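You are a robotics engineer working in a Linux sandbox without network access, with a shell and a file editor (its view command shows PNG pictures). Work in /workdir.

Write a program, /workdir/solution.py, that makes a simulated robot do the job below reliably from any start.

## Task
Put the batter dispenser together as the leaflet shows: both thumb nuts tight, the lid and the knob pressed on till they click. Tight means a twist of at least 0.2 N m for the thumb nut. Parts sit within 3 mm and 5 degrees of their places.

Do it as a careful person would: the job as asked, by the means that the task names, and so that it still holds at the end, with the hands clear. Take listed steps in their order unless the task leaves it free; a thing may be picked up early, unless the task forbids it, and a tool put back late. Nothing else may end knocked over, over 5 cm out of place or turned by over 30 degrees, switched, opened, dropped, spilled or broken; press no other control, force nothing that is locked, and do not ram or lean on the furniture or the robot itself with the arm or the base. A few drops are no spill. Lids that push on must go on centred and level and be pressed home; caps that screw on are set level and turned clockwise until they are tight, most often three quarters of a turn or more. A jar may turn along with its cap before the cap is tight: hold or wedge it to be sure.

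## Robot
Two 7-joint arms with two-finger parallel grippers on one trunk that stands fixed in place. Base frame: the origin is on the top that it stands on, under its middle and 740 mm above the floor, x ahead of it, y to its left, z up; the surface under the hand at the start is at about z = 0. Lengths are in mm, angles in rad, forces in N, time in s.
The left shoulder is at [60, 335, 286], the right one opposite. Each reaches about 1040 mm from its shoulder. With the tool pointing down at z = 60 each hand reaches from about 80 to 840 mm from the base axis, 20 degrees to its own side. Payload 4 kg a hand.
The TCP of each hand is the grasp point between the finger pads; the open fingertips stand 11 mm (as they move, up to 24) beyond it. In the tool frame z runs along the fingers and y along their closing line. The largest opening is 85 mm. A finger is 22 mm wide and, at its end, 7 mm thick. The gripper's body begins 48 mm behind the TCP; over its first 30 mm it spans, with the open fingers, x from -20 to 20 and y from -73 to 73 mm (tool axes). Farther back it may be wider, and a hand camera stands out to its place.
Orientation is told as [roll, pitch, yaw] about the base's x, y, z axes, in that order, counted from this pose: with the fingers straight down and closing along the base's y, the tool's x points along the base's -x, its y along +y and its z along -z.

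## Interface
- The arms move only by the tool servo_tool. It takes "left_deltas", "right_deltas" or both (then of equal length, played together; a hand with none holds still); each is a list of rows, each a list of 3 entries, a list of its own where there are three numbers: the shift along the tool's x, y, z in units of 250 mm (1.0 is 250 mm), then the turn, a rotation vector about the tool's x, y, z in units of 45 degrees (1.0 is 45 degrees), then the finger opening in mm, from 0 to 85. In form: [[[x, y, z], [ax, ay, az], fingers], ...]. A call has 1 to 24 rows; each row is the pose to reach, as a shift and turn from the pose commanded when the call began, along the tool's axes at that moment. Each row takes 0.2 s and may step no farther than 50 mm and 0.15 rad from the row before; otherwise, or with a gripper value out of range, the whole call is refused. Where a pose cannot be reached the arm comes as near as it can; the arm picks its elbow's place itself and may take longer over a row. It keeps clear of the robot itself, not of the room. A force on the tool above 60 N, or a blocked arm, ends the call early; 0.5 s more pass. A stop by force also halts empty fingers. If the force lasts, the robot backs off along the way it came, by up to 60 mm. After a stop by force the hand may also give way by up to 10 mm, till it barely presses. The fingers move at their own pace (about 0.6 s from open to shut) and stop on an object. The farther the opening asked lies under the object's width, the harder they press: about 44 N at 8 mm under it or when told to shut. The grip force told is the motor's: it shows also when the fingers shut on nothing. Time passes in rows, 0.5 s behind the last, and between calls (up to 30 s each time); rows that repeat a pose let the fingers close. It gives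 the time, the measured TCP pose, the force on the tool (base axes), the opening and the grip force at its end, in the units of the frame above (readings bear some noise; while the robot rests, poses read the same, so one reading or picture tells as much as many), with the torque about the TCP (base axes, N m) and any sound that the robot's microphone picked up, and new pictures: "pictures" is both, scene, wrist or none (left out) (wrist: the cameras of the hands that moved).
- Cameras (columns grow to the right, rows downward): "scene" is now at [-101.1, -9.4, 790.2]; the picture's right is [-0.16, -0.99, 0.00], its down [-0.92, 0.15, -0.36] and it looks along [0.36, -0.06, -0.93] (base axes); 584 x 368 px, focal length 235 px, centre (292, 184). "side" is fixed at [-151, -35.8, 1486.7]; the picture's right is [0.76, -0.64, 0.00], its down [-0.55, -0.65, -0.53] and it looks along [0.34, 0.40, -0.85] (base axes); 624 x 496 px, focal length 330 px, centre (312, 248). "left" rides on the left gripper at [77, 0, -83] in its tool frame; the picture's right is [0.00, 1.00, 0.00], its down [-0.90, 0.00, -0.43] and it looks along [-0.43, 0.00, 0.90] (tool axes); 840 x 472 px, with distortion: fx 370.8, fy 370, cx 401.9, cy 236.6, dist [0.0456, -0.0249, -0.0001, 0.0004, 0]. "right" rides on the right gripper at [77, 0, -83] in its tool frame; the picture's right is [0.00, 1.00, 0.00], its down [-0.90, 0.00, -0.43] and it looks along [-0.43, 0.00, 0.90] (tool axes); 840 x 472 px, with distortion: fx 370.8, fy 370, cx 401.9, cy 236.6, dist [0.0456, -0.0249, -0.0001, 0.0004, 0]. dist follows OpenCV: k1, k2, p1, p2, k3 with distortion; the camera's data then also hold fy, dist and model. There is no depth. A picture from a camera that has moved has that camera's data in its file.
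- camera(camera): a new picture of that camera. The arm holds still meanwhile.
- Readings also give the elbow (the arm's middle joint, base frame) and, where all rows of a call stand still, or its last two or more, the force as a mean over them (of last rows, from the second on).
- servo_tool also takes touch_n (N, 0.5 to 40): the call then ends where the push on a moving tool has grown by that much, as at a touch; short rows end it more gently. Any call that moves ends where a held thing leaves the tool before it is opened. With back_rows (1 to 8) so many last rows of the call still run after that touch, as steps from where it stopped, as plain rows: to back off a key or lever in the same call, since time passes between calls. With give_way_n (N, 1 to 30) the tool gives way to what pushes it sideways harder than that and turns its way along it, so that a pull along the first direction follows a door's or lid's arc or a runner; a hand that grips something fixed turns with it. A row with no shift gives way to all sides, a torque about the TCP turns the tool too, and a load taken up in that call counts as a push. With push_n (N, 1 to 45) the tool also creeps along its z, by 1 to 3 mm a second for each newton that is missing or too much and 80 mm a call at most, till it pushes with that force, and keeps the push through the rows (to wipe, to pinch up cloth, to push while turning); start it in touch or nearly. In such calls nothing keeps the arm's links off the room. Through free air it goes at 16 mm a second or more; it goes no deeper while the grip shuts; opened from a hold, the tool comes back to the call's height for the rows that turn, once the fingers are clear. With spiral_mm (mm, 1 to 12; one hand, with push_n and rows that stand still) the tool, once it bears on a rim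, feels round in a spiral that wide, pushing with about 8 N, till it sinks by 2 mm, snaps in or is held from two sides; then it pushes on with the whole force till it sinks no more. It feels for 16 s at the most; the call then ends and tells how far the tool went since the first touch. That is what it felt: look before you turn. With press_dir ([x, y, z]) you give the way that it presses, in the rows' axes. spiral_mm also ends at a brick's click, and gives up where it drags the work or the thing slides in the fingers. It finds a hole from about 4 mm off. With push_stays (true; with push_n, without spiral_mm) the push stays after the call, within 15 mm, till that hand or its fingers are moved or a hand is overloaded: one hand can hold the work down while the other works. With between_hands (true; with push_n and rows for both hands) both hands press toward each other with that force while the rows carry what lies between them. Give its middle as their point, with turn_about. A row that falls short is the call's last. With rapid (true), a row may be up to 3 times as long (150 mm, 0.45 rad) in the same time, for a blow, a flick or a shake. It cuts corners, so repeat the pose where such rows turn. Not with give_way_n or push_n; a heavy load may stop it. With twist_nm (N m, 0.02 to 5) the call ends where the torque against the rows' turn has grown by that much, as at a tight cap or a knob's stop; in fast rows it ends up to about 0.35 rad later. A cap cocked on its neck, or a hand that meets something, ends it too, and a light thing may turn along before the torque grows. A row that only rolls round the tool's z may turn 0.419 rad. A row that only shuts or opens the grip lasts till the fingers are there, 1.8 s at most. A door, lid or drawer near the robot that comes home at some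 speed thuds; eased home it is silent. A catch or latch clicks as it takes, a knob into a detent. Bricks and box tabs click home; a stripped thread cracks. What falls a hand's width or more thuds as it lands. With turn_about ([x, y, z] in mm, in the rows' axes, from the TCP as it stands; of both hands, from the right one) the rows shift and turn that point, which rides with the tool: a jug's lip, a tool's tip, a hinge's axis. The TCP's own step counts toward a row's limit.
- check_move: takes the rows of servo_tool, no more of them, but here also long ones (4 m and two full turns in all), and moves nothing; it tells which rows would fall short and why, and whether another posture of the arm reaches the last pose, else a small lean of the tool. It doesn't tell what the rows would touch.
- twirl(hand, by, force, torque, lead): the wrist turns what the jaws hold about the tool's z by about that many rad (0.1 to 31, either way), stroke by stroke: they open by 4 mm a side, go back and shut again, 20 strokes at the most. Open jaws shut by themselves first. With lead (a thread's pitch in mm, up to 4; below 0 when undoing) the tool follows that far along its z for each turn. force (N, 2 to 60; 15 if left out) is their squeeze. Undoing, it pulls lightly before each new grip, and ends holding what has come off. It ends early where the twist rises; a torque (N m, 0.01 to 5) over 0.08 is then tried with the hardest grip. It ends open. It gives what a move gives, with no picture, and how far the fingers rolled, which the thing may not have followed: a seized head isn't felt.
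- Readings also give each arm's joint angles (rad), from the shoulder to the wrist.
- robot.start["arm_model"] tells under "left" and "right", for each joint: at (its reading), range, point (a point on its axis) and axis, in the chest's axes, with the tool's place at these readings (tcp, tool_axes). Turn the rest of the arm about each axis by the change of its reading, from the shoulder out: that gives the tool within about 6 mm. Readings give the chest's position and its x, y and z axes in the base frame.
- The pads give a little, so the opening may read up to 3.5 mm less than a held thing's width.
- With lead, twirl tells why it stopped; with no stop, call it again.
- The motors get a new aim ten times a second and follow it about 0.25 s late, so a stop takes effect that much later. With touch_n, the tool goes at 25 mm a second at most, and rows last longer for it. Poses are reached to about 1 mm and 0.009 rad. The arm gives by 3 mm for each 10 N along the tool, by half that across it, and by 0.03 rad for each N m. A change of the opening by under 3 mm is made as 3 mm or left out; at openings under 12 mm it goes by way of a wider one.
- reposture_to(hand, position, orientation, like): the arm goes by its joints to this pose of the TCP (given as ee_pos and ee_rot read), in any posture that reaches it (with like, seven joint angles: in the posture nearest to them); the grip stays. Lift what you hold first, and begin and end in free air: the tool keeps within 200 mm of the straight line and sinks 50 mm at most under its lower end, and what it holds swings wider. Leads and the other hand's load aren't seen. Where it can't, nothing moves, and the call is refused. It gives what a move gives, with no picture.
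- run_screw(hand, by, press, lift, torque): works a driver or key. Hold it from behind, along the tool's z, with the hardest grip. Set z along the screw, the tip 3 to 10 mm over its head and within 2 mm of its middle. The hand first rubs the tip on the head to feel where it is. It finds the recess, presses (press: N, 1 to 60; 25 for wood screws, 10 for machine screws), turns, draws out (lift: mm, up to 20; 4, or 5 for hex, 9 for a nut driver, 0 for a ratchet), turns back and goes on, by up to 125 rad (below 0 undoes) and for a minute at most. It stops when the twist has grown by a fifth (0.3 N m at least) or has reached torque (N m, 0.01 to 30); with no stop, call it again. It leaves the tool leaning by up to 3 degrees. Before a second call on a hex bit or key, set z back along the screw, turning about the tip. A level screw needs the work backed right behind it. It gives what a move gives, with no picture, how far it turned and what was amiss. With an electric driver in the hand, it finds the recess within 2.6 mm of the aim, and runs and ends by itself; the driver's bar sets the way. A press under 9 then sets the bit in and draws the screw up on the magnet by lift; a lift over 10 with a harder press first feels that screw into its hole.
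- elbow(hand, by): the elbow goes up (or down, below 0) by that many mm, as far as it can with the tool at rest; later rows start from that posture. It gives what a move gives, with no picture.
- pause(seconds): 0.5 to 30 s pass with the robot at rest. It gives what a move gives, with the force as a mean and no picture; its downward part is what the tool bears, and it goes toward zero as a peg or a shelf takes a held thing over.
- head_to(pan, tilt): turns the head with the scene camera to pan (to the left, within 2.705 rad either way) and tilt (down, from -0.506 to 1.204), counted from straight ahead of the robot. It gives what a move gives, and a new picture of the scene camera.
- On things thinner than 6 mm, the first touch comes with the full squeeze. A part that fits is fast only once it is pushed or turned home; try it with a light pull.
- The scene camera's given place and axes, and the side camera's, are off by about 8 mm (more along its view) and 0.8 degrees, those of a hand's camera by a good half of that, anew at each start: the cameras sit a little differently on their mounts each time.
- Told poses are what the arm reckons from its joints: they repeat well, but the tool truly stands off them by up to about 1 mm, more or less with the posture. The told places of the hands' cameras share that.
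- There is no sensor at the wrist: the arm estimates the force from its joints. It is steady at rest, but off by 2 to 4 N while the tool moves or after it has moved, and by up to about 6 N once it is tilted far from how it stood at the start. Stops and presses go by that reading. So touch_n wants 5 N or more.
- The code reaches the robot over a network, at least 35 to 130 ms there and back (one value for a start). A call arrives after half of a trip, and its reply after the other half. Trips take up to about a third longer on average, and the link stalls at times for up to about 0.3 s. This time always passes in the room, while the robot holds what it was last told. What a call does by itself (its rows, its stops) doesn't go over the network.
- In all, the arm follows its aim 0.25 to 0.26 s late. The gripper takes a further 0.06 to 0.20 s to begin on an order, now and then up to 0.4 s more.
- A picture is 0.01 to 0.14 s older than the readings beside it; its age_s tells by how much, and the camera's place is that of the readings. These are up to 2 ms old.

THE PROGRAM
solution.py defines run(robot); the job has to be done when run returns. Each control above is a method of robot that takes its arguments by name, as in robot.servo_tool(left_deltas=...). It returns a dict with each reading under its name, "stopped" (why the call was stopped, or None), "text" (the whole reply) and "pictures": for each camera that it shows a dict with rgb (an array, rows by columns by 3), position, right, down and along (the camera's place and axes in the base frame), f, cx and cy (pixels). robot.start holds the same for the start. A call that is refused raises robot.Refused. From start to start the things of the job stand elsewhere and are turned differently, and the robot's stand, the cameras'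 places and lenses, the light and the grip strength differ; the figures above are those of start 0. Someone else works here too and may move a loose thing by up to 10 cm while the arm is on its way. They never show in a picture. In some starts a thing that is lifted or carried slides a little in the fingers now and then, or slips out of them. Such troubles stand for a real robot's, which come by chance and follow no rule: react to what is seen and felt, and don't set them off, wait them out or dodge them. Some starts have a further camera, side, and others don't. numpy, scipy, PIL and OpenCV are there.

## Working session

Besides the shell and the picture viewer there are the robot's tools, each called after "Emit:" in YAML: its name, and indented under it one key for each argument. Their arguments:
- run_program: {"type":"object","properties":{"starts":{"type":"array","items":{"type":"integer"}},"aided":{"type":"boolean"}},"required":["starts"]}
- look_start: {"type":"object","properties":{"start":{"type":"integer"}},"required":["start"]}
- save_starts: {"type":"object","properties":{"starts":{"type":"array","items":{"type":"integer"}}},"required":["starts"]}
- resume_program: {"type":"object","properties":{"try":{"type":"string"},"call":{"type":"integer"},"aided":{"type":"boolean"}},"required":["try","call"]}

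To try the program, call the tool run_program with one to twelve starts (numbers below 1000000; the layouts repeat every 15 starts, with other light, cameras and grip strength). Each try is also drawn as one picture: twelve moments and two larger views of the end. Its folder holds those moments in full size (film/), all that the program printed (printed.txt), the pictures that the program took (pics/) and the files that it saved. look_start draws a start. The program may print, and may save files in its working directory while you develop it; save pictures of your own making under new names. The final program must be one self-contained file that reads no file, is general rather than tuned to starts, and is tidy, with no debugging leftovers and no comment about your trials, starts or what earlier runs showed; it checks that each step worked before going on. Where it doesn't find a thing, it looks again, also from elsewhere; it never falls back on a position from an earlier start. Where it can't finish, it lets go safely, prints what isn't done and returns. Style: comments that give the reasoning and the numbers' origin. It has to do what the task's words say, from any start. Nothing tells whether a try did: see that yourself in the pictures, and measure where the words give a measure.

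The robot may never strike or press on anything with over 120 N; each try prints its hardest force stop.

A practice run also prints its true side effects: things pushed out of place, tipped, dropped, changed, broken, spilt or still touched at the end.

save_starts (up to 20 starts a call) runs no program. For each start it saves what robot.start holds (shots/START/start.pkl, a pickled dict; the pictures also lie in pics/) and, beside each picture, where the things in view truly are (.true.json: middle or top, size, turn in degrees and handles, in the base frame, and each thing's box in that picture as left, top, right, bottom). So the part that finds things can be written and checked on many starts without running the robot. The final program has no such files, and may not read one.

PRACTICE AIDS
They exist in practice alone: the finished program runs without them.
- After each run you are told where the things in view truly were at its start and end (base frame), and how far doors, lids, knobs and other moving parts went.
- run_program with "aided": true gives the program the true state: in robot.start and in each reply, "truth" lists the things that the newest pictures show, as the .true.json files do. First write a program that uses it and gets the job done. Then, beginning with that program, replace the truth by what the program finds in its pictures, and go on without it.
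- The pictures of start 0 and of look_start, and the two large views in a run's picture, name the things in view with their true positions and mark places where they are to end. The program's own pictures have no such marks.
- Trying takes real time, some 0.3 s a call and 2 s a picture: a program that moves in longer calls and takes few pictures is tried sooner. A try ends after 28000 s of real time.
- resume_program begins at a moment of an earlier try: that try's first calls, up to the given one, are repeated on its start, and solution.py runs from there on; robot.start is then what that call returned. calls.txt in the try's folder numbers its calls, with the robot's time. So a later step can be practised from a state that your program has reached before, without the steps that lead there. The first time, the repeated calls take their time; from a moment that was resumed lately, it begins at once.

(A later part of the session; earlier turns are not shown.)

```bash
cd /workdir; ls; ls dev; wc -l src/*.py; cat src/45_plan.py
```

```text
dev
pics
runs
shots
solution.py
src
start0
base0.py
base1.py
build.sh
cases.py
crop.py
d.sh
drop.py
dry.py
dry.sh
dry2.py
exp.py
exp1.py
exp2.py
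exp3.py
exp4.py
exp5.py
exp6.py
exp7.py
exprun.py
good_049.py
held.py
kin.py
layouts.py
lib.py
main.py
meas.py
mont.py
pr.sh
rd.sh
rec.py
replan.py
resume.py
s.sh
show.py
src_049
sub.py
survey.py
x1.py
x2.py
x3.py
x4.py
zoom.py
   111 src/00_head.py
   160 src/10_solids.py
    70 src/15_shapes.py
   163 src/20_arm.py
   143 src/30_view.py
   198 src/35_fit.py
   242 src/40_find.py
   216 src/45_plan.py
   197 src/50_bench.py
   285 src/55_hands.py
   349 src/60_job.py
    14 src/70_run.py
  2148 total


# ---------------------------------------------------------------- planning

LEANS = (0.0, 0.09, 0.2, 0.35, 0.55, 0.8, 1.03, 1.3, 1.57, 1.85, 2.1, 2.35, 2.6)
LYING = 0.5  # rad: a part that is tilted farther counts as fallen over


class Grip(NamedTuple):
    """How a part is taken. The fingers close along the y axis of one of the places."""
    tips: float  # height of the fingertips over the part's bottom
    width: float  # between the pads
    opening: float  # on the way in
    ask: float = 0.0  # opening asked for to hold it; only soft parts get less than a full squeeze
    places: tuple = (Pose(),)
    leans: tuple = LEANS  # rad between the tool and the place's z axis


GRIPS = {
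    "tray": Grip(6, 57, 72, places=(Pose(), at(-25), at(25))),
    "grid": Grip(15.5, 18.8, 33, places=(at(43), at(-43))),
    "bridge": Grip(-4, 54, 70, places=(Pose(), at(z=5))),
    "nut": Grip(5, 25.5, 40),
    "nozzle": Grip(41, 28, 44),
    # The ring is taken by its wall, so that it stays round, and with just a corner of the
    # finger, 4.5 mm deep: the rubber would cling to the finger's whole width.
    "ring": Grip(0, 6.6, 20, leans=(0.0,),
                 places=tuple(Pose((-7.9 * side, y, 9.3), about_y(0.55 * side))
                              for side in (1, -1) for y in (17.5, -17.5))),
    "hopper": Grip(80, 5.3, 24, places=(at(y=41.6), at(y=-41.6))),
    "strainer": Grip(13, 18.7, 34),
    "rod": Grip(112, 7.3, 28, places=(Pose(), at(z=-70), at(z=-100))),
    "spring": Grip(14, 14.7, 30, ask=11),
    "lid": Grip(14, 29.7, 46),
    "knob": Grip(12, 27.3, 42),
}
RELEASE = 9.0  # mm by which the fingers open to let go
FAR = 40.0  # clearances beyond this are all alike
TABLE = Thing("table", Pose(), Shape(Box(3000, 3000, -50, 0)))


class Plan(NamedTuple):
    """Who takes a part and how: the tool's pose in the part's frame, once that frame is turned
    about its own axis by spin, and the opening on the way in."""
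    arm: Arm
    hold: Pose
    spin: float
    opening: float
    sweep: float  # rad by which the joints turn in all between taking and putting


@lru_cache(maxsize=None)
def holds_on(name, lean, *tilts):
    """The tool's poses on a part at this lean to either side, each with what speaks against it.

    tilts are those of the part where it is taken and put. If it is upright in both places, the
    fingertips reach 8 mm past its axis and down to the grip's height.
    """
    grip, holds = GRIPS[name], []
    for rank, place in enumerate(grip.places):
        for sign in (1, -1) if lean else (1,):
            # With the hand leaning over its camera, that sees less of what lies below.
            axes, cost = tool_axes(0, sign * lean), 0.5 * rank + 4 * lean * (sign < 0)
            if max(tilts) > LYING:
                holds += [(hold, cost + 8 * ramp(cover, 16, 5))
                          for cover, hold in wary_holds(name, place, axes, tilts)]
            elif lean < 1.1:
                contact = UP * (grip.tips + 11 * np.sin(lean) + 8 * np.cos(lean))
                back = finger_reach(grip.width) - 8
                holds.append((place * Pose(contact - back * axes[:, 2], axes), cost))
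    return holds


def wary_holds(name, place, axes, tilts):
    """Holds for a fallen part, each with the length (mm) over which the pads bear on it.

    The fingers keep off its wider sections and, at each of the tilts, off the ground. One hold
    bears most, and a second one does so while it keeps over the grip's height.
    """
    grip, shape = GRIPS[name], SHAPES[name]
    reach, fingers = finger_reach(grip.width), finger_shape(round(grip.width + 3)).skin(4)
    line = place.outer(grid_of([0.0], [grip.width / 2 - 0.8], np.arange(150.0)))
    line = line[shape.distance(line) < 0.7]
    ups = [np.array([-np.sign(axes[0, 2]) * np.sin(tilt), 0, np.cos(tilt)]) for tilt in tilts]
    options, holds = [], []
    for tip in grid_of(np.arange(-14.0, 15, 1.5), [0], grip.tips + np.arange(-14, 30)):
        hold = place * Pose(tip - reach * axes[:, 2], axes)
        corners = hold.outer([(-11, 0, reach), (11, 0, reach)])
        across, _, along = hold.inner(line).T
        # The outer 3 mm of a pad count only in part.
        cover = ramp(np.minimum(11 - np.abs(across), 15 - np.abs(along - reach + 15)), 0, 3).sum()
        if cover > 5 and all((corners @ up).min() > (shape.corners @ up).min() + 1.5 for up in ups):
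            options.append((cover, hold, corners[:, 2].min() - grip.tips))
    options.sort(key=lambda option: 0.1 * abs(option[2]) - option[0])
    for cover, hold, over in options:
        if (over >= 0 or not holds) and shape.distance(hold.outer(fingers)).min() > -0.5:
            holds.append((cover, hold))
            if over >= 0:
                break
    return holds


def way_off(pose, tool):
    """How the hand gets off a part, per mm of height: straight up, or along the fingers if the
    part has fallen over."""
    return tool.R[:, 2] / tool.R[2, 2] if pose.tilt > LYING else UP


def limb(start, end, radius):
    return Round(radius, -radius, np.linalg.norm(end - start) + radius, place=toward(start, end))


def room(arm, joints, things, gap=None):
    """The clearance (mm) at these joint angles: as the hand is, or empty and open by gap."""
    if joints is None:
        return -np.inf
    elbow, wrist, tool = arm.links(joints)
    # Points with the berth that each needs: the hand's body is known less well than the fingers,
    # and the arm's links are 50 mm thick.
    groups = [(tool.outer(finger_shape(round(gap or arm.gap)).skin(7)), 0),
              (tool.outer(HAND_BODY.skin(16)), 8),
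              (np.linspace(elbow, wrist, 10), 60),
              (np.linspace(elbow, (elbow + arm.shoulder) / 2, 6), 60)]
    if arm.load and not gap:
        groups.append(((tool * arm.carry).outer(arm.load.shape.skin(8)), 0))
    points = np.vstack([group for group, _ in groups])
    berth = np.concatenate([np.full(len(group), extra) for group, extra in groups])
    if (points[:, 2] - berth).min() < -1:
        return -np.inf
    least = FAR
    for thing in things:
        near = np.linalg.norm(points - thing.middle, axis=1) < thing.shape.radius + berth + least
        if near.any():
            # The robot's own parts are only roughly measured, so room to them counts half.
            weight = 0.5 if thing.name == "robot" else 1.0
            least = min(least, weight * (thing.distance(points[near]) - berth[near]).min())
    return least


def best_turn(arm, name, pose, hold, gap, things, lift, least=1.0):
    """The turn of the part's frame that leaves the hand most room to come down on it by lift.

    Returns a score, which is below zero if no turn leaves the least room (mm), and the turn.
    """
    best = (-1.0, 0.0)
    for spin in np.arange(0, 2 * np.pi, np.pi if name in OBLONG else np.pi / 12):
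        tool = pose * at(yaw=spin) * hold
        joints = arm.posture(tool)
        if joints is None or tool.R[2, 2] > -0.2:
            continue
        # A wrist in mid range and a bent elbow leave freedom for looking and correcting, and
        # fingers that close along the ground don't press the part into it.
        ease = (3 - 0.5 * abs(joints[6]) - 3 * ramp(joints[3], 0.7, 0.3)
                - 20 * abs(tool.R[2, 1]) * (pose.tilt > LYING))
        clear = 20.0
        shifts = [np.linspace(0, lift * way, 5) for way in (UP, way_off(pose, tool))]
        for shift in np.unique(np.vstack(shifts), axis=0):
            clear = min(clear, room(arm, arm.posture(tool.shifted(shift)), things, gap))
            if clear < least or clear - least + ease < best[0]:
                break
        else:
            best = (clear - least + ease, spin)
    return best


def way_is_clear(arm, start, end, things, margin):
    """Whether the arm keeps this margin while its joints go evenly from start to end."""
    # The steps are short enough that nothing thin is passed between two of them.
    length = np.linalg.norm(arm.links(end)[2].p - arm.links(start)[2].p)
    count = max(np.abs(end - start).max() / 0.07, length / max(margin + 5, 12))
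    steps = np.linspace(start, end, int(count) + 3)[1:]
    # Every fourth step first, as that finds most obstacles sooner.
    steps = np.vstack([steps[first::4] for first in (2, 0, 1, 3)])
    return all(room(arm, joints, things) >= margin for joints in steps)


def lifted(arm, tool, height, draw):
    """The tool brought up to this height, and drawn toward a spot well ahead of the shoulder:
    by the share draw, or as far as it takes to be in reach."""
    tool = tool.raised(max(0, height - tool.p[2]))
    ahead = arm.station(-0.3, 420, tool.p[2])
    for share in np.linspace(draw, 1, 16):
        pose = tool.shifted(share * (ahead.p - tool.p))
        if arm.posture(pose) is not None:
            return pose
    return ahead


def route(arm, goal, things, lowest):
    """Joint angles that lead to the goal: up, across by the lowest clear way, and down."""
    ends = ((arm.tool, arm.joints), (goal, arm.posture(goal)))
    rooms = [room(arm, joints, things) for _, joints in ends]

    @lru_cache(maxsize=None)
    def stop_over(end, draw, height, margin):
        """The joint angles of a stop over that end; None unless it is reached with room."""
        tool, joints = ends[end]
        top = arm.posture(lifted(arm, tool, height, draw))
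        if (room(arm, top, things + [TABLE]) >= margin
                and way_is_clear(arm, joints, top, things, min(margin, rooms[end]) - 3)):
            return top

    def cost(way):
        # A load may slide down by 15 mm, so twice that margin is worth a higher way.
        margin, (draw_up, up), (draw_over, over) = way
        return {30: 0, 15: 200, 5: 900}[margin] + 1.1 * up + over + 250 * (draw_up + draw_over)

    stops = [list(product((0, 0.3, 1), np.arange(max(lowest, z), max(520, z + 1), 25)))
             for z in (arm.tool.p[2], goal.p[2])]
    ways = product((30, 15, 5), *stops) if ends[1][1] is not None else ()
    for margin, first, last in sorted(ways, key=cost):
        up = stop_over(0, *first, margin)
        over = None if up is None else stop_over(1, *last, margin)
        if over is not None and way_is_clear(arm, up, over, things + [TABLE], margin):
            return [up, over, ends[1][1]]
    raise Trouble(f"no clear way for the {arm.side} arm")
```

```bash
cd /workdir; cat src/00_head.py src/15_shapes.py src/20_arm.py
```

```text
from contextlib import suppress
from copy import copy
from functools import lru_cache
from itertools import product
from typing import NamedTuple

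import cv2
import numpy as np
from scipy.spatial.transform import Rotation

UP = np.array([0.0, 0.0, 1.0])


# ---------------------------------------------------------------- poses

def wrap(angle, period=2 * np.pi):
    """The angle brought into half a period either side of zero."""
    return (angle + period / 2) % period - period / 2


def turn(rotvec):
    return Rotation.from_rotvec(rotvec).as_matrix()


def rotvec_of(matrix):
    return Rotation.from_matrix(matrix).as_rotvec()


def about_y(angle):
    c, s = np.cos(angle), np.sin(angle)
    return np.array([[c, 0, s], [0, 1, 0], [-s, 0, c]])


def about_z(angle):
    c, s = np.cos(angle), np.sin(angle)
    return np.array([[c, -s, 0], [s, c, 0], [0, 0, 1]])


def unit(vectors):
    return vectors / (np.linalg.norm(vectors, axis=-1, keepdims=True) + 1e-12)


def heading(vector):
    return float(np.arctan2(vector[1], vector[0]))


def level(angle):
    """The level unit vector with this heading."""
    return np.array([np.cos(angle), np.sin(angle), 0.0])


def apart(a, b):
    """The distance of two poses as seen from above."""
    return float(np.hypot(*(a.p - b.p)[:2]))


class Pose:
    """A place p and axes R (as columns) in some frame."""

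    def __init__(self, p=(0, 0, 0), R=np.eye(3)):
        self.p, self.R = np.array(p, float), np.array(R, float)

    def __mul__(self, other):
        return Pose(self.R @ other.p + self.p, self.R @ other.R)

    def inverse(self):
        return Pose(-self.R.T @ self.p, self.R.T)

    def outer(self, points):
        return np.asarray(points) @ self.R.T + self.p

    def inner(self, points):
        return (np.asarray(points) - self.p) @ self.R

    def shifted(self, shift):
        return Pose(self.p + shift, self.R)

    def raised(self, height):
        return self.shifted(UP * height)

    def turned(self, rotvec, about=None):
        about = self.p if about is None else about
        return Pose(turn(rotvec) @ (self.p - about) + about, turn(rotvec) @ self.R)

    @property
    def yaw(self):
        """Heading of the x axis, read off y so that it also holds for a tool that leans."""
        return heading(self.R[:, 1]) - np.pi / 2

    @property
    def tilt(self):
        return float(np.arccos(np.clip(self.R[2, 2], -1, 1)))


def at(x=0.0, y=0.0, z=0.0, yaw=0.0):
    return Pose((x, y, z), about_z(yaw))


def straight(start, end, step):
    """Poses on the straight way from start to end, at most step mm and 0.12 rad apart."""
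    shift, spin = end.p - start.p, rotvec_of(end.R @ start.R.T)
    count = int(max(np.linalg.norm(shift) / step, np.linalg.norm(spin) / 0.12)) + 1
    return [start.turned(spin * share).shifted(shift * share)
            for share in np.arange(1, count + 1) / count]


def toward(start, end):
    """The pose at start whose z axis points at end."""
    axis = unit(np.subtract(end, start))
    across = np.cross(UP, axis)
    return Pose(start, turn(unit(across) * np.arccos(axis[2])))


# All sizes are in mm, measured by fitting edges in close pictures and by closing the fingers
# on the parts. Each shape stands as it sits in the dispenser, with z = 0 at its bottom.
STUD_X = 82.0
SHAPES = {
    "stand": Shape(
        Box(208.6, 128, 0, 15.7), Box(118, 65, 15.7, 18.5, wall=2),
        *[Round(radius, z0, z1, place=at(x)) for x in (-STUD_X, STUD_X)
          for radius, z0, z1 in ((8.8, 15.7, 78), (3.2, 78, 94.6))]),
    "tray": Shape(Box(109, 57, 0, 18, wall=2.1), Box(106, 54, 0.5, 4)),
    "grid": Shape(Box(100, 48, 0, 14),
                  *[Box(13.5, 18.5, 14, 28, place=at(x)) for x in (-43, 43)]),
    "bridge": Shape(Box(200, 54, 0, 8),
                    holes=[(16, at(z=8)), (4.2, at(-STUD_X, z=8)), (4.2, at(STUD_X, z=8))]),
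    "nut": Shape(Round(12.15, 5.5, 18, bore=4.2), Round(8.1, 0, 5.5, bore=4.2)),
    "nozzle": Shape(Round((6, 15), 0, 18), Round(15, 18, 26), Round(24, 26, 36),
                    Round(14, 36, 54), Round((14, 12.3), 54, 60), holes=[(9.4, at(z=60))]),
    "ring": Shape(Round(21, 0, 8, bore=14.4)),
    "hopper": Shape(Round((43, 44.1), 45.6, 100, bore=39.3),
                    Round((20, 39.3), 18, 50, bore=(14.8, 35)),
                    Round((21, 43), 18, 45.6, bore=(19, 39)), Round(21, 0, 18, bore=14.8)),
    "strainer": Shape(Round(38.75, 0, 4), Round(9.6, 4, 28), holes=[(6.5, at(z=28))]),
    "rod": Shape(Round(3.5, 0, 140), Round((3.5, 2.2), 140, 144), Round(8, 78, 81.3)),
    "spring": Shape(Round(6.5, 0.3, 31.7)),
    "lid": Shape(Round(38.7, 0, 7.2), Round(45.55, 7.2, 11), Round(15, 11, 33),
                 holes=[(3.95, at(z=33))]),
    "knob": Shape(Round(8.75, 0, 16), Round(13.85, 16, 25), Round((13.85, 11), 25, 28)),
    "block": Shape(Box(140, 60, 0, 30), holes=[(19, at(-35, z=30))]),
    "rest": Shape(Box(120, 14, 0, 14), *[Box(14, 72, 0, 14, place=at(x)) for x in (-50, 50)]),
    "leaflet": Shape(Box(420, 4, 0, 305, place=toward((0, -94, 0), (0, 58, 264))),
                     Box(420, 193, 0, 3)),
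}
OBLONG = ("stand", "tray", "grid", "bridge", "block", "rest", "leaflet")  # the rest are round

# The robot's own parts that stand on the table: the head's mast and both arms' columns.
TRUNK = Shape(
    Round(50, 0, 85), Box(175, 70, 85, 120, place=at(-15)),
    Round(18, 0, 700, place=toward((0, 0, 100), (-110, 0, 790))),
    *[Round(50, 0, 335, place=at(60, y)) for y in (-330, 330)])


def finger_reach(gap):
    """How far the fingertips stand beyond the TCP: 11 mm open, 24 mm shut, on a 57 mm link."""
    return min(24.0, np.sqrt(57.05 ** 2 - (gap / 2 - 5) ** 2) - 32)


@lru_cache(maxsize=None)
def finger_shape(gap):
    """Both fingers with their links, in the tool's frame."""
    tip, solids = finger_reach(gap), []

    def link(side, width, thick, *ends):
        start, end = np.array([(0, side * y, z) for y, z in ends])
        return Box(width, thick, 0, np.linalg.norm(end - start), place=toward(start, end))

    for side in (-1, 1):
        pad, knuckle = gap / 2, (gap / 2 + 24, tip - 52)
        solids += [link(side, 22, 7, (pad + 3.5, tip - 37.5), (pad + 3.5, tip)),
                   link(side, 22, 14, (pad + 7, tip - 50), (pad + 7, tip - 19)),
                   link(side, 27, 15, (knuckle[0] + 4, tip - 56), (pad + 8, tip - 33)),
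                   link(side, 39, 12, (13, -77), (pad + 9, tip - 42)),
                   link(side, 27, 16, (56 + gap / 12, -66 - gap / 4), knuckle)]
    return Shape(*solids)


# The rest of the hand up to the wrist, in the tool's frame: palm, flange, camera and fittings.
HAND_BODY = Shape(
    Box(60, 90, -100, -62), Round(47, -340, -95), Box(55, 46, -120, -70, place=at(82)),
    Box(40, 46, -135, -85, place=at(-55)), Box(45, 95, -185, -140, place=at(62)))


# ---------------------------------------------------------------- one arm

class Trouble(Exception):
    """A step went otherwise than planned; the job looks afresh and tries it again."""


class Stuck(Exception):
    """The job can't go on."""


class Slipped(Trouble):
    """The part is no longer between the fingers."""


FINGERS_DOWN = np.diag([-1.0, 1.0, -1.0])

# Link lengths and the shoulder's place, from robot.start["arm_model"] at zero angles.
UPPER_ARM, FOREARM, HAND = 420.8, 314.3, 309.5
SHOULDER = np.array([60.0, 330.0, 285.8])
# Its joint ranges, less about 0.15 rad so that straight moves have room left. The elbow and the
# wrist stay bent: where they are straight, the force can't be told from the joints.
JOINT_LOW = np.array([-2.9, -2.05, -2.9, 0.3, -2.9, 0.3, -2.85])
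JOINT_HIGH = np.array([2.9, 2.05, 2.9, 2.4, 2.9, 1.9, 2.85])


def tool_axes(yaw, lean=0.0):
    """Fingers down with the camera facing along yaw; lean swings them to the camera's side."""
    return about_z(yaw) @ about_y(lean) @ FINGERS_DOWN


class Arm:
    """One arm: its last readings, its kinematics and its moves."""

    def __init__(self, robot, side):
        self.robot, self.side = robot, side
        self.mirror = 1 if side == "left" else -1
        self.shoulder = SHOULDER * (1, self.mirror, 1)
        self.mount = np.zeros(6)  # how far the camera sits off its told place: shift and turn
        self.load = self.carry = None  # the thing that it holds, and its pose in the tool's frame
        self.clicked = False  # whether a click has been heard since this was last cleared
        self.read(robot.start)
        self.asked = min(85.0, self.gap)

    def read(self, reply):
        told = lambda name: np.array(reply[f"{self.side}_{name}"], float)
        axes = Rotation.from_euler("xyz", told("ee_rot")).as_matrix() @ FINGERS_DOWN
        self.tool = Pose(told("ee_pos"), axes)
        self.joints, self.force = told("joint angles"), told("contact_force")
        self.gap, self.squeeze = float(told("finger_gap")), float(told("grip_force"))
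        self.text, self.stopped = reply["text"], reply["stopped"]
        self.clicked |= any(f"heard: {sound}" in self.text for sound in ("snap", "click"))
        if self.load:
            self.load.pose = self.tool * self.carry
            if "left the tool" in self.text or self.gap < 1 or self.squeeze < 0.6:
                raise Slipped("it left the fingers")
        return reply

    def hold(self, thing):
        """Note that the thing, as it stands now, rides with the tool."""
        self.load, self.carry = thing, self.tool.inverse() * thing.pose

    def tool_for(self, pose):
        """The tool's pose that puts the load at this pose."""
        return pose * self.carry.inverse()

    def station(self, swing, radius, height, lean=0.0):
        """A tool pose round the shoulder, with swing counted toward the arm's own side."""
        way = swing * self.mirror
        return Pose(self.shoulder * (1, 1, 0) + level(way) * radius + UP * height,
                    tool_axes(way + np.pi, lean))

    def posture(self, tool):
        """Joint angles for this tool pose with the elbow straight up, or None if out of reach."""
        wrist = tool.p - HAND * tool.R[:, 2] - self.shoulder
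        cosine = (wrist @ wrist - UPPER_ARM ** 2 - FOREARM ** 2) / (2 * UPPER_ARM * FOREARM)
        if abs(cosine) > 1:
            return None
        elbow, swing = np.arccos(cosine), heading(wrist)
        lift = (np.arctan2(np.hypot(*wrist[:2]), wrist[2])
                - np.arctan2(FOREARM * np.sin(elbow), UPPER_ARM + FOREARM * cosine))
        rest = (about_z(swing) @ about_y(lift + elbow)).T @ tool.R @ about_z(np.pi)
        roll = heading(rest[:, 2])
        rest = about_z(-roll) @ rest
        bend, twist = np.arctan2(rest[0, 2], rest[2, 2]), np.arctan2(rest[1, 0], rest[1, 1])
        m = self.mirror
        joints = np.array([-m * swing, lift, 0, elbow, m * roll, bend, m * twist])
        return joints if ((joints > JOINT_LOW) & (joints < JOINT_HIGH)).all() else None

    def links(self, joints):
        """The elbow, the wrist and the tool's pose at these joint angles."""
        q, m = joints, self.mirror
        axes = about_z(-m * q[0]) @ about_y(q[1])
        elbow = self.shoulder + UPPER_ARM * axes[:, 2]
        axes = axes @ about_z(m * q[2]) @ about_y(q[3])
        wrist = elbow + FOREARM * axes[:, 2]
        axes = axes @ about_z(m * q[4]) @ about_y(q[5]) @ about_z(m * q[6] + np.pi)
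        return elbow, wrist, Pose(wrist + HAND * axes[:, 2], axes)

    def swing_to(self, joints, splits=3):
        """Go by the joints, which keeps the elbow up and the wrist off its stops."""
        tool = self.links(joints)[2]
        angles = Rotation.from_matrix(tool.R @ FINGERS_DOWN).as_euler("xyz")
        try:
            self.read(self.robot.reposture_to(
                hand=self.side, position=tool.p.tolist(), orientation=angles.tolist(),
                like=joints.tolist()))
        except self.robot.Refused as refusal:
            # The tool may not stray far from the straight line, nor sink; halves stray less.
            if not splits:
                raise Trouble(f"the {self.side} arm finds no way: {refusal}")
            for stop in ((self.joints + joints) / 2, joints):
                self.swing_to(stop, splits - 1)
        if np.linalg.norm(self.tool.p - tool.p) > 10:
            raise Trouble(f"the {self.side} arm was stopped on its way")

    def follow(self, stops):
        """Swing from stop to stop; widely in pieces, as each has to keep near its straight line."""
        for start, end in zip([self.joints] + stops, stops):
            for joints in np.linspace(start, end, int(abs(end[0] - start[0]) / 1.2) + 2)[1:]:
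                if np.abs(joints - self.joints).max() > 0.03:
                    self.swing_to(joints)

    def play(self, poses, **options):
        """Run through the poses. Rows count from the measured pose, so errors don't add up."""
        back = self.tool.inverse()
        steps = [back * pose for pose in poses]
        rows = [[(step.p / 250).tolist(), (rotvec_of(step.R) / (np.pi / 4)).tolist(), self.asked]
                for step in steps]
        return self.read(self.robot.servo_tool(**{f"{self.side}_deltas": rows}, **options))

    def line_to(self, tool, step=30.0, rest=0, **options):
        """Go straight, step mm a row, and rest for so many rows. Returns the last reply."""
        while True:
            poses = straight(self.tool, tool, step) + [tool] * rest
            reply = self.play(poses[:24], **options)
            if "out of reach" in self.text:
                raise Trouble(f"the {self.side} arm fell short")
            if self.stopped or len(poses) <= 24:
                return reply

    def settle_at(self, tool, within=0.25, **options):
        """Go to the pose and take out the millimetre by which a move misses."""
        for _ in range(4):
            spin = rotvec_of(tool.R @ self.tool.R.T)
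            if max(np.linalg.norm(self.tool.p - tool.p), 50 * np.linalg.norm(spin)) < within:
                return
            if self.line_to(tool, **options)["stopped"]:
                raise Trouble(f"the {self.side} arm met something")

    def jaws(self, gap):
        if gap != self.asked:
            self.asked = float(gap)
            self.play([self.tool])

    def view_from(self, tool):
        """Go straight to the pose and take a picture. It is up to 0.14 s older than the readings,
        so the arm rests first."""
        reply = self.line_to(tool, rest=1, pictures="wrist")
        if self.stopped:
            raise Trouble(f"the {self.side} arm met something")
        return View(reply["pictures"][self.side], self)
```

```bash
cd /workdir; cat src/35_fit.py src/40_find.py
```

```text
# ---------------------------------------------------------------- fitting shapes to pictures

class Edges:
    """The edge points of a thing that one view shows, and where the picture has them."""

    def __init__(self, view, thing, others):
        eye = thing.pose.inner(view.camera.p)
        distance = np.linalg.norm(eye - thing.shape.middle)
        if thing.name == "spring":
            # Its coils merge into an outline where a pixel spans 1.3 mm, half their pitch.
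            view = view.coarser(max(1, round(1.3 * view.lens[0, 0] / distance)))
        self.pixel = distance / view.lens[0, 0]
        points, ways = thing.shape.edges(eye, max(4 * self.pixel, thing.shape.radius / 40))
        shown = in_sight(view.camera.p, thing.pose.outer(points), [thing])
        whole = shown.sum()
        others = others + [rider for rider in view.riders if rider.name != thing.name]
        shown[shown] = view.shows(thing.pose.outer(points[shown]), others)
        self.view, self.thing, self.points, self.ways = view, thing, points[shown], ways[shown]
        self.share = shown.sum() / max(whole, 1) if shown.sum() >= 8 else 0.0

    def lay_out(self):
        """Project the points, and note by how many pixels each moves across its edge per mm
        and per rad of the thing, and of the camera on its mount."""
        view, pose, camera = self.view, self.thing.pose, self.view.camera
        points = pose.outer(self.points)
        self.pixels = view.project(points)
        self.along = unit(view.project(points + 0.1 * self.ways @ pose.R.T) - self.pixels)
        self.normal = self.along[:, ::-1] * (-1, 1)
        shift = np.stack([((view.project(points + 0.1 * axis) - self.pixels) * self.normal).sum(1)
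                          for axis in np.eye(3)], 1) / 0.1
        self.by_thing = np.c_[shift, np.cross(points - self.thing.middle, shift)]
        self.by_mount = -np.c_[shift @ camera.R, np.cross(points - camera.p, shift) @ camera.R]

    def slopes(self, reach):
        """The picture's slope across each edge, in half pixels from -reach to reach."""
        offsets = np.arange(-2 * reach - 1, 2 * reach + 2) / 2
        line = self.pixels[:, None] + self.normal[:, None] * offsets[:, None]
        free = self.view.sample(self.view.free, line[:, 1:-1])

        def across(image):
            tone = sum(self.view.sample(image, line + k * self.along[:, None])
                       for k in (-1.5, 0, 1.5)) / 3
            return np.linalg.norm(np.atleast_3d(tone[:, 2:] - tone[:, :-2]), axis=2) * free

        slopes = across(self.view.tone)
        if self.thing.name in ("rod", "spring") and self.thing.pose.tilt > LYING:
            # Thin steel that lies down shows a glint and a shadow beside its outline. So where
            # the table's colour ends, that alone counts.
            outline = across(self.view.layers["table"]) / 40
            slopes = np.where(outline.max(1, keepdims=True) > 0.7, outline, slopes)
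        return slopes

    def peaks(self, reach):
        """For each point, how far off its edge lies (pixels), and how much that counts."""
        self.lay_out()
        slopes = self.slopes(reach + 1)
        left, here, right = slopes[:, :-2], slopes[:, 1:-1], slopes[:, 2:]
        offsets = np.arange(-2 * reach - 1, 2 * reach + 2) / 2
        merit = here * (here >= right) * (here > left) * np.exp(-0.5 * (offsets / reach) ** 2)
        best = np.arange(len(merit)), merit.argmax(1)
        left, here, right = left[best], here[best], right[best]
        miss = offsets[best[1]] + 0.25 * (left - right) / np.minimum(left - 2 * here + right, -1e-6)
        miss = np.where(merit[best] > 0, miss, reach)
        sharp = ramp(here - 1.5 * self.view.grain, 0, 0.5) * (merit[best] > 0)
        return miss, sharp / (1 + (1.5 * miss / reach) ** 2) ** 2

    def support(self):
        """The share of the points that lie on an edge of the picture."""
        return float(self.peaks(2)[1].mean())


# Steps spread evenly over six dimensions, for the rough search of a fit.
TRIALS = np.vstack([np.zeros(6), np.random.default_rng(0).uniform(-1, 1, (1200, 6))])

# The errors of neighbouring edge points go together, so a whole view counts only as much as
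# 25 points that are each good to half a pixel.
VIEW_WEIGHT = 25 / 0.5 ** 2


def fit(thing, views, others, spread, frame=None):
    """Move the thing onto its edges in the views; return the support that it finds (0 to 1).

    spread tells how far it may be off: three shifts (mm) along the axes of frame and three turns
    (rad) about them. Without a frame these are the base's axes through the thing's middle.
    """
    frame = frame or Pose(thing.middle)
    lever = np.cross(frame.R.T, thing.middle - frame.p).T
    basis = np.block([[frame.R, lever], [np.zeros((3, 3)), frame.R]]) * spread
    if thing.name not in OBLONG:
        # A round part's roll about its own axis doesn't show, so tilting it must not roll it.
        axis = thing.pose.R[:, 2]
        basis[3:, 3:5] -= np.outer(axis, axis @ basis[3:, 3:5])
    moved = np.zeros(6)

    def sightings():
        return [e for e in (Edges(view, thing, others) for view in views) if e.share > 0.1]

    edges = sightings()
    for scale in (1.0, 0.5, 0.2) if edges else ():
        merit = 0
        for e in edges:
            e.lay_out()
            moves = (scale * TRIALS) @ (e.by_thing @ basis).T
            reach = int(min(np.abs(moves).max(), 60)) + 2
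            sharp = np.sqrt(ramp(e.slopes(reach) - e.view.grain, 0, 2)).astype(np.float32)
            sharp = cv2.GaussianBlur(sharp, (0, 1), 0.5 + reach / 6)
            columns = np.rint(2 * (moves + reach)).astype(int).clip(0, 4 * reach)
            merit = merit + e.share * sharp[np.arange(len(sharp)), columns].mean(1)
        step = scale * TRIALS[np.argmax(merit * (1 - 0.02 * scale * (TRIALS ** 2).sum(1)))]
        thing.nudge(basis @ step)
        moved += step
    edges = sightings()
    for reach in (3, 2, 2, 2) if edges else ():
        normal, pull = np.eye(6), -moved
        for e in edges:
            miss, weight = e.peaks(reach)
            rows, weight = e.by_thing @ basis, weight * VIEW_WEIGHT * e.share / len(weight)
            normal, pull = normal + rows.T * weight @ rows, pull + rows.T @ (weight * miss)
        step = np.linalg.solve(normal, pull)
        thing.nudge(basis @ step)
        moved += step
    if not edges:
        return 0.0
    return float(np.average([e.support() for e in edges], weights=[e.share for e in edges]))


TRUST = {"spring": 0.8}  # its coarse outline finds some support at any corner


def fit_either(thing, views, others, likely, possible, frame=None):
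    """Fit within the likely spread, or within the possible one where that gives a clearly other
    pose with clearly more support: more freedom always finds a little more."""
    twin = copy(thing)
    support = fit(thing, views, others, likely, frame)
    rival = fit(twin, views, others, possible, frame)
    corners = thing.shape.corners
    change = np.linalg.norm(twin.pose.outer(corners) - thing.pose.outer(corners), axis=1).max()
    if rival * TRUST.get(thing.name, 1) > support + 0.08 and (change > 2 or support < 0.4):
        thing.pose, support = twin.pose, rival
    return support


def likeness(thing, view, earlier):
    """How alike the fine detail is in two views, where the later one has the thing (up to 1)."""
    pixels, details = view.project(thing.pose.outer(thing.shape.skin(1))), []
    for each in (view, earlier):
        fine, coarse = (cv2.GaussianBlur(each.tone.mean(2), (0, 0), blur) for blur in (1, 4))
        details.append(each.sample(fine - coarse, pixels))
    return np.corrcoef(details)[0, 1]


def scan(thing, views, others):
    """Shift the thing over the table, by up to half its radius, to where the pictures change most
    across its edges and least along them. Returns how well they do there (0 to 1)."""
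    steps = np.linspace(-0.5, 0.5, 21) * thing.shape.radius
    shifts, merit = grid_of(steps, steps, [0]), np.zeros(len(steps) ** 2)
    for e in (Edges(view, thing, others) for view in views):
        if e.share > 0.1:
            e.lay_out()
            view, some = e.view, slice(None, None, len(e.points) // 120 + 1)
            pixels = view.project(shifts[:, None] + thing.pose.outer(e.points[some]))
            half = max(1.5, thing.shape.radius / 35 / e.pixel)
            across, along = (np.linalg.norm(view.sample(view.tone, pixels + half * way[some])
                                            - view.sample(view.tone, pixels - half * way[some]), axis=2)
                             for way in (e.normal, e.along))
            sharp = np.sqrt(ramp(across - 2 * along, 0, 2)) * view.sample(view.free, pixels)
            merit += e.share * sharp.mean(1) / len(views)
    thing.pose = thing.pose.shifted(shifts[merit.argmax()])
    return merit.max()


def calibrate(arms, things, views, others, reaches):
    """Adjust the cameras' mounts and the things' places on the table until all views agree."""
    size = 6 * len(arms) + 3 * len(things)
    # The mounts are told to within about 5 mm and half a degree.
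    prior = np.r_[np.tile([5.0] * 3 + [0.01] * 3, len(arms)), np.tile([10, 10, 0.1], len(things))]
    for count, reach in enumerate(reaches):
        if count % 3 == 0:
            edges = [Edges(view, thing, [t for t in others if t is not thing])
                     for view in views if view.arm in arms for thing in things]
        normal, pull = np.diag(prior ** -2.0), np.zeros(size)
        pull[:6 * len(arms)] = -np.concatenate([arm.mount for arm in arms])
        pull /= prior ** 2
        for e in (e for e in edges if e.share > 0.4):
            miss, weight = e.peaks(reach)
            rows, weight = np.zeros((len(miss), size)), weight * VIEW_WEIGHT * e.share / len(miss)
            first = 6 * arms.index(e.view.arm)
            rows[:, first:first + 6] = e.by_mount
            first = 6 * len(arms) + 3 * things.index(e.thing)
            rows[:, first:first + 3] = e.by_thing[:, [0, 1, 5]]
            normal, pull = normal + rows.T * weight @ rows, pull + rows.T @ (weight * miss)
        step = np.linalg.solve(normal, pull)
        for arm, change in zip(arms, step[:6 * len(arms)].reshape(-1, 6)):
            arm.mount += change
        for thing, (x, y, yaw) in zip(things, step[6 * len(arms):].reshape(-1, 3)):
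            thing.nudge(np.array([x, y, 0, 0, 0, yaw]))


# ---------------------------------------------------------------- finding things on the table

COLOURS = {
    "stand": "grey", "tray": "black", "grid": "white", "bridge": "grey", "nut": "black",
    "nozzle": "teal", "ring": "red", "hopper": "grey", "strainer": "white", "rod": "grey",
    "spring": "grey", "lid": "teal", "knob": "black", "block": "wood", "leaflet": "grey"}
# True fits find a support of 0.5 to 0.9, and down to 0.37 in dim light. A bare spot gives under
# 0.2, so LIKELY does where a thing is expected; the best of many wrong spots gives more.
LIKELY, SURE, CERTAIN = 0.32, 0.42, 0.5
LOOKALIKES = ("nut", "knob", "spring")  # small and plain: fittings and print can pass for them


def is_round(name, pose):
    """Whether turning the thing about the vertical leaves it looking the same."""
    return name not in OBLONG and abs(pose.R[2, 2]) > 0.98


def rests_of(name):
    """The ways in which the part can lie on a level top: on any side of its outline, seen
    along x, over which its middle of mass stands. Flat parts are taken to stay upright."""
    if name not in ("nut", "nozzle", "hopper", "rod", "spring", "knob"):
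        return [Pose()]
    shape, rests = SHAPES[name], []
    mass = shape.skin(3).mean(0)[1:]
    outline = cv2.convexHull(shape.corners[:, 1:].astype(np.float32))[:, 0].astype(float)
    for start, end in zip(outline, np.roll(outline, -1, 0)):
        length, way = np.linalg.norm(end - start), unit(end - start)
        if way[1] > -0.01 and length > 6 and -3 < (mass - start) @ way < length + 3:
            pose = Pose(R=turn((-heading(way), 0, 0)))
            rests.append(pose.raised(-pose.outer(shape.corners)[:, 2].min()))
    # The spring's two ends are alike.
    return sorted(rests, key=lambda rest: rest.tilt)[:2 if name == "spring" else None]


def disc(centre, radius):
    """A round area, as a polygon."""
    return centre[:2] + circle_samples(radius, 0, radius / 3)[:, :2]


def inside(area, points):
    """How far each point lies inside the polygon."""
    outline = area.astype(np.float32)
    return np.array([cv2.pointPolygonTest(outline, (float(p[0]), float(p[1])), True)
                     for p in points])


class Chart:
    """A grid of square cells over an area, onto which pictures are thrown."""

    def __init__(self, area, border, cell):
        self.corner, self.cell = area.min(0) - border, cell
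        self.size = tuple(((area.max(0) + border - self.corner) / cell).astype(int).tolist())

    def mask(self, area):
        outline = ((area - self.corner) / self.cell).astype(np.int32)
        return cv2.fillConvexPoly(np.zeros(self.size[::-1], np.float32), outline, 1)

    def colour(self, views, masks, colour, height):
        """The colour at this height, as the mean of the views that show each cell."""
        total, count = np.zeros((2, *self.size[::-1]), np.float32)
        for view, mask in zip(views, masks):
            camera = view.camera
            plane = np.c_[(self.cell, 0, 0), (0, self.cell, 0),
                          np.r_[self.corner, height] - camera.p]
            seen, value = (cv2.warpPerspective(image, view.lens @ camera.R.T @ plane, self.size,
                                               flags=cv2.INTER_LINEAR | cv2.WARP_INVERSE_MAP)
                           for image in (mask, view.layer(colour)))
            total, count = total + seen * value, count + seen
        return total / np.maximum(count, 0.5)


def table_outline(view):
    """The table top as a polygon: the rectangle round the large patches of its colour."""
    chart = Chart(disc(np.array([300.0, 0]), 1100), 0, 10)
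    top = (chart.colour([view], [view.unhidden], "table", 0) > 0.5).astype(np.uint8)
    _, labels, stats, _ = cv2.connectedComponentsWithStats(cv2.erode(top, None))
    sizes = stats[1:, cv2.CC_STAT_AREA]
    if not len(sizes):
        raise Trouble("the table isn't in view")
    cells = np.argwhere(np.isin(labels, 1 + np.flatnonzero(sizes > 0.05 * sizes.max())))
    return chart.corner + chart.cell * cv2.boxPoints(cv2.minAreaRect(cells[:, ::-1].astype(np.int32)))


def widened(table):
    """All that may be table: the head camera's error shifts the outline by up to 50 mm."""
    return table + 60 * sum(unit(table - np.roll(table, by, 0)) for by in (1, -1))


def open_ground(view, table, things):
    """The mask of what the view shows of the table, apart from the things already known."""
    mask = np.ones_like(view.unhidden)
    view.blank(mask, np.vstack([np.c_[widened(table), np.full(4, z)] for z in (0, 30)]))
    mask = view.unhidden * (1 - mask)
    # The picture itself tells where the table ends.
    top = cv2.erode((view.layer("table") * mask > 0.5).astype(np.uint8), None, iterations=2)
    if top.any():
        mask *= cv2.fillConvexPoly(np.zeros_like(mask), cv2.convexHull(cv2.findNonZero(top)), 1)
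    for thing in things:
        view.blank_shape(mask, thing.shape, thing.pose)
    return cv2.erode(mask, None, iterations=2)


def candidates(thing, rest, views, masks, area, count, sectors=1):
    """Where in area the thing, lying as rest says, best covers its own colour: count places for
    each of so many sectors of its heading.

    Each comes with its merit: the colour's mean inside the outline less that just outside.
    """
    name, shape = thing.name, thing.shape
    chart = Chart(area, shape.radius, max(2.0, shape.radius / 30))
    # From above, the outline is that of the widest section.
    rest = rest.shifted(-rest.outer(shape.middle) * (1, 1, 0))
    corners, lying = rest.outer(shape.corners), abs(rest.R[2, 2]) < 0.98
    wide = np.hypot(*corners[:, :2].T)
    height = rest.outer(shape.middle)[2] if lying else corners[wide > 0.97 * wide.max(), 2].max()
    colour = chart.colour(views, masks, COLOURS[name], height)
    half = int(wide.max() / chart.cell) + 7

    def merits_at(yaw):
        body = np.zeros((2 * half + 1,) * 2, np.float32)
        for solid in shape.solids:
            outline = (at(yaw=yaw) * rest * solid.place).outer(solid.corners())[:, :2]
            outline = np.rint(outline / chart.cell + half).astype(np.int32)
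            cv2.fillConvexPoly(body, cv2.convexHull(outline), 1)
        halo = cv2.dilate(body, None, iterations=5) - cv2.dilate(body, None)
        return cv2.filter2D(colour, -1, body / body.sum() - halo / halo.sum())

    # An outline doesn't tell a thing's two ends apart, unless they are alike.
    ends, found = (0, np.pi) if name in ("block", "leaflet") or lying else (0,), []
    headings = np.linspace(0, np.pi, 30, endpoint=False).reshape(sectors, -1)
    for yaws in [[0.0]] if is_round(name, rest) else headings:
        merits = [merits_at(yaw) for yaw in yaws]
        best = np.max(merits, 0) * chart.mask(area)
        for _ in range(count):
            row, column = np.unravel_index(best.argmax(), best.shape)
            yaw = yaws[np.argmax([merit[row, column] for merit in merits])]
            x, y = chart.corner + chart.cell * np.array([column, row])
            if best.max() > 0.1:
                found += [(float(best.max()), at(x, y, 0, yaw + end) * rest) for end in ends]
            cv2.circle(best, (int(column), int(row)), int(max(15, wide.max() / 2) / chart.cell), 0, -1)
    return found


def judge(thing, views, others, reach):
    """Fit the thing in the views that show it best, each by itself; return the mean support,
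    or less if no second view bears it out."""
    sightings = sorted(((Edges(view, thing, others), view) for view in views),
                       key=lambda pair: -pair[0].share ** 2 / pair[0].pixel)
    spin = 0 if is_round(thing.name, thing.pose) else 0.1
    twins, supports = [], []
    for edges, view in sightings[:3]:
        if edges.share > 0.3:
            twins.append(copy(thing))
            supports.append(fit(twins[-1], [view], others, (reach, reach, 0, 0, 0, spin)))
    if not twins:
        return 0.0
    spin = np.mean([rotvec_of(twin.pose.R @ thing.pose.R.T) for twin in twins], 0)
    thing.nudge(np.r_[np.mean([twin.middle for twin in twins], 0) - thing.middle, spin])
    return float(np.mean(supports)) * (1 if len(twins) > 1 else 0.8)


def clearance(thing, others):
    """How far the thing stands off the others, up to 10 mm; below zero if it would stand in one."""
    points = thing.pose.outer(thing.shape.skin(6))
    return min([10.0] + [other.distance(points).min() for other in others
                         if np.linalg.norm(other.middle - thing.middle)
                         < other.shape.radius + thing.shape.radius + 10])


def is_alone(thing, others):
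    """Whether the thing has nothing but the table to stand or lean on."""
    return clearance(thing, others) >= 10


def find(sought, rests, views, table, area, others, floor=None):
    """Where in area the sought thing may lie, as (how sure from 0 to 1, thing), the surest first.

    floor is the one of the others on which it is looked for, if not on the table.
    """
    beside = [thing for thing in others if thing is not floor]
    masks, found = [open_ground(view, table, beside) for view in views], []
    for rest in rests:
        for merit, pose in candidates(sought, rest, views, masks, area, 8):
            thing = sought.placed(pose)
            support = judge(thing, views, others, max(8, thing.shape.radius / 9))
            # On or right beside another thing, that one's edges and shadow lend false support.
            alone = np.interp(clearance(thing, beside), (-6, -2, 8), (0, 0.8, 1)) / (2 if floor else 1)
            found.append((support * ramp(merit, 0, 0.3) * alone, thing))
    return surest_first(found)


def identify(sought, rests, views, table, area, others, floor=None):
    """Like find, for close views of a small area: it tries every heading, and lets the part lean
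    on its neighbours."""
    beside = [thing for thing in others if thing is not floor]
    masks, starts, found = [open_ground(view, table, beside) for view in views], [], []
    for rest in rests:
        for merit, pose in candidates(sought, rest, views, masks, area, 1, sectors=15):
            thing, coloured = sought.placed(pose), ramp(merit, 0, 0.3)
            starts.append((scan(thing, views, others) * coloured, thing, coloured))
    for _, thing, coloured in surest_first(starts)[:20]:
        spin = 0 if is_round(thing.name, thing.pose) else 1
        fit(thing, views, others, (5, 5, 0.5, 0, 0, 0.15 * spin))
        tilt = 0.04 if is_alone(thing, beside) else 0.2
        fit_either(thing, views, others, (3, 3, 0.5, 0, 0, 0.06 * spin), (6, 6, 8, tilt, tilt, 0.1))
        if thing.name == "rod":
            sort_out_ends(thing, views, others)
        sure = fit(thing, views, others, (1, 1, 1, *[0.02 * spin] * 3)) * coloured
        # It has to be in plain sight, and to rest on something without standing in it.
        sure *= ramp(np.mean([Edges(view, thing, others).share for view in views]), 0.3, 0.65)
        sure *= np.interp(min(thing.bottom, clearance(thing, others)), (-8, -3, 3, 8), (0, 1, 1, 0))
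        found.append((sure * (1 - brass_on_top(thing, views)), thing))
    return surest_first(found)


def sort_out_ends(rod, views, others):
    """Slide the rod along itself, or turn it end for end, as its collar and its lower tip show."""
    marks = Shape(Round(3.5, 2, 14), Round(8, 78, 81.3))
    rivals = [Thing("rod", rod.pose * Pose(UP * shift, about_y(flip)) * at(z=-72), marks)
              for flip in (0, np.pi) for shift in range(54, 91, 3)]
    rod.pose = max(rivals, key=lambda r: fit(r, views, others, (0, 0, 2, 0, 0, 0), r.pose)).pose


def brass_on_top(thing, views):
    """The share of a nut's top that shows brass, which belongs on its underside."""
    if thing.name != "nut":
        return 0.0
    top = thing.pose.outer(circle_samples(6, 18, 3)[:, :3])
    return np.mean([view.sample(view.layer("wood"), view.project(top)) * view.shows(top, [thing])
                    for view in views])


def surest_first(found):
    return sorted(found, key=lambda entry: -entry[0])


def if_sure(found, least=SURE):
    """The surest of the finds, if it is sure enough."""
    return next((thing for sure, thing in surest_first(found)
                 if sure * TRUST.get(thing.name, 1) >= least), None)
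```

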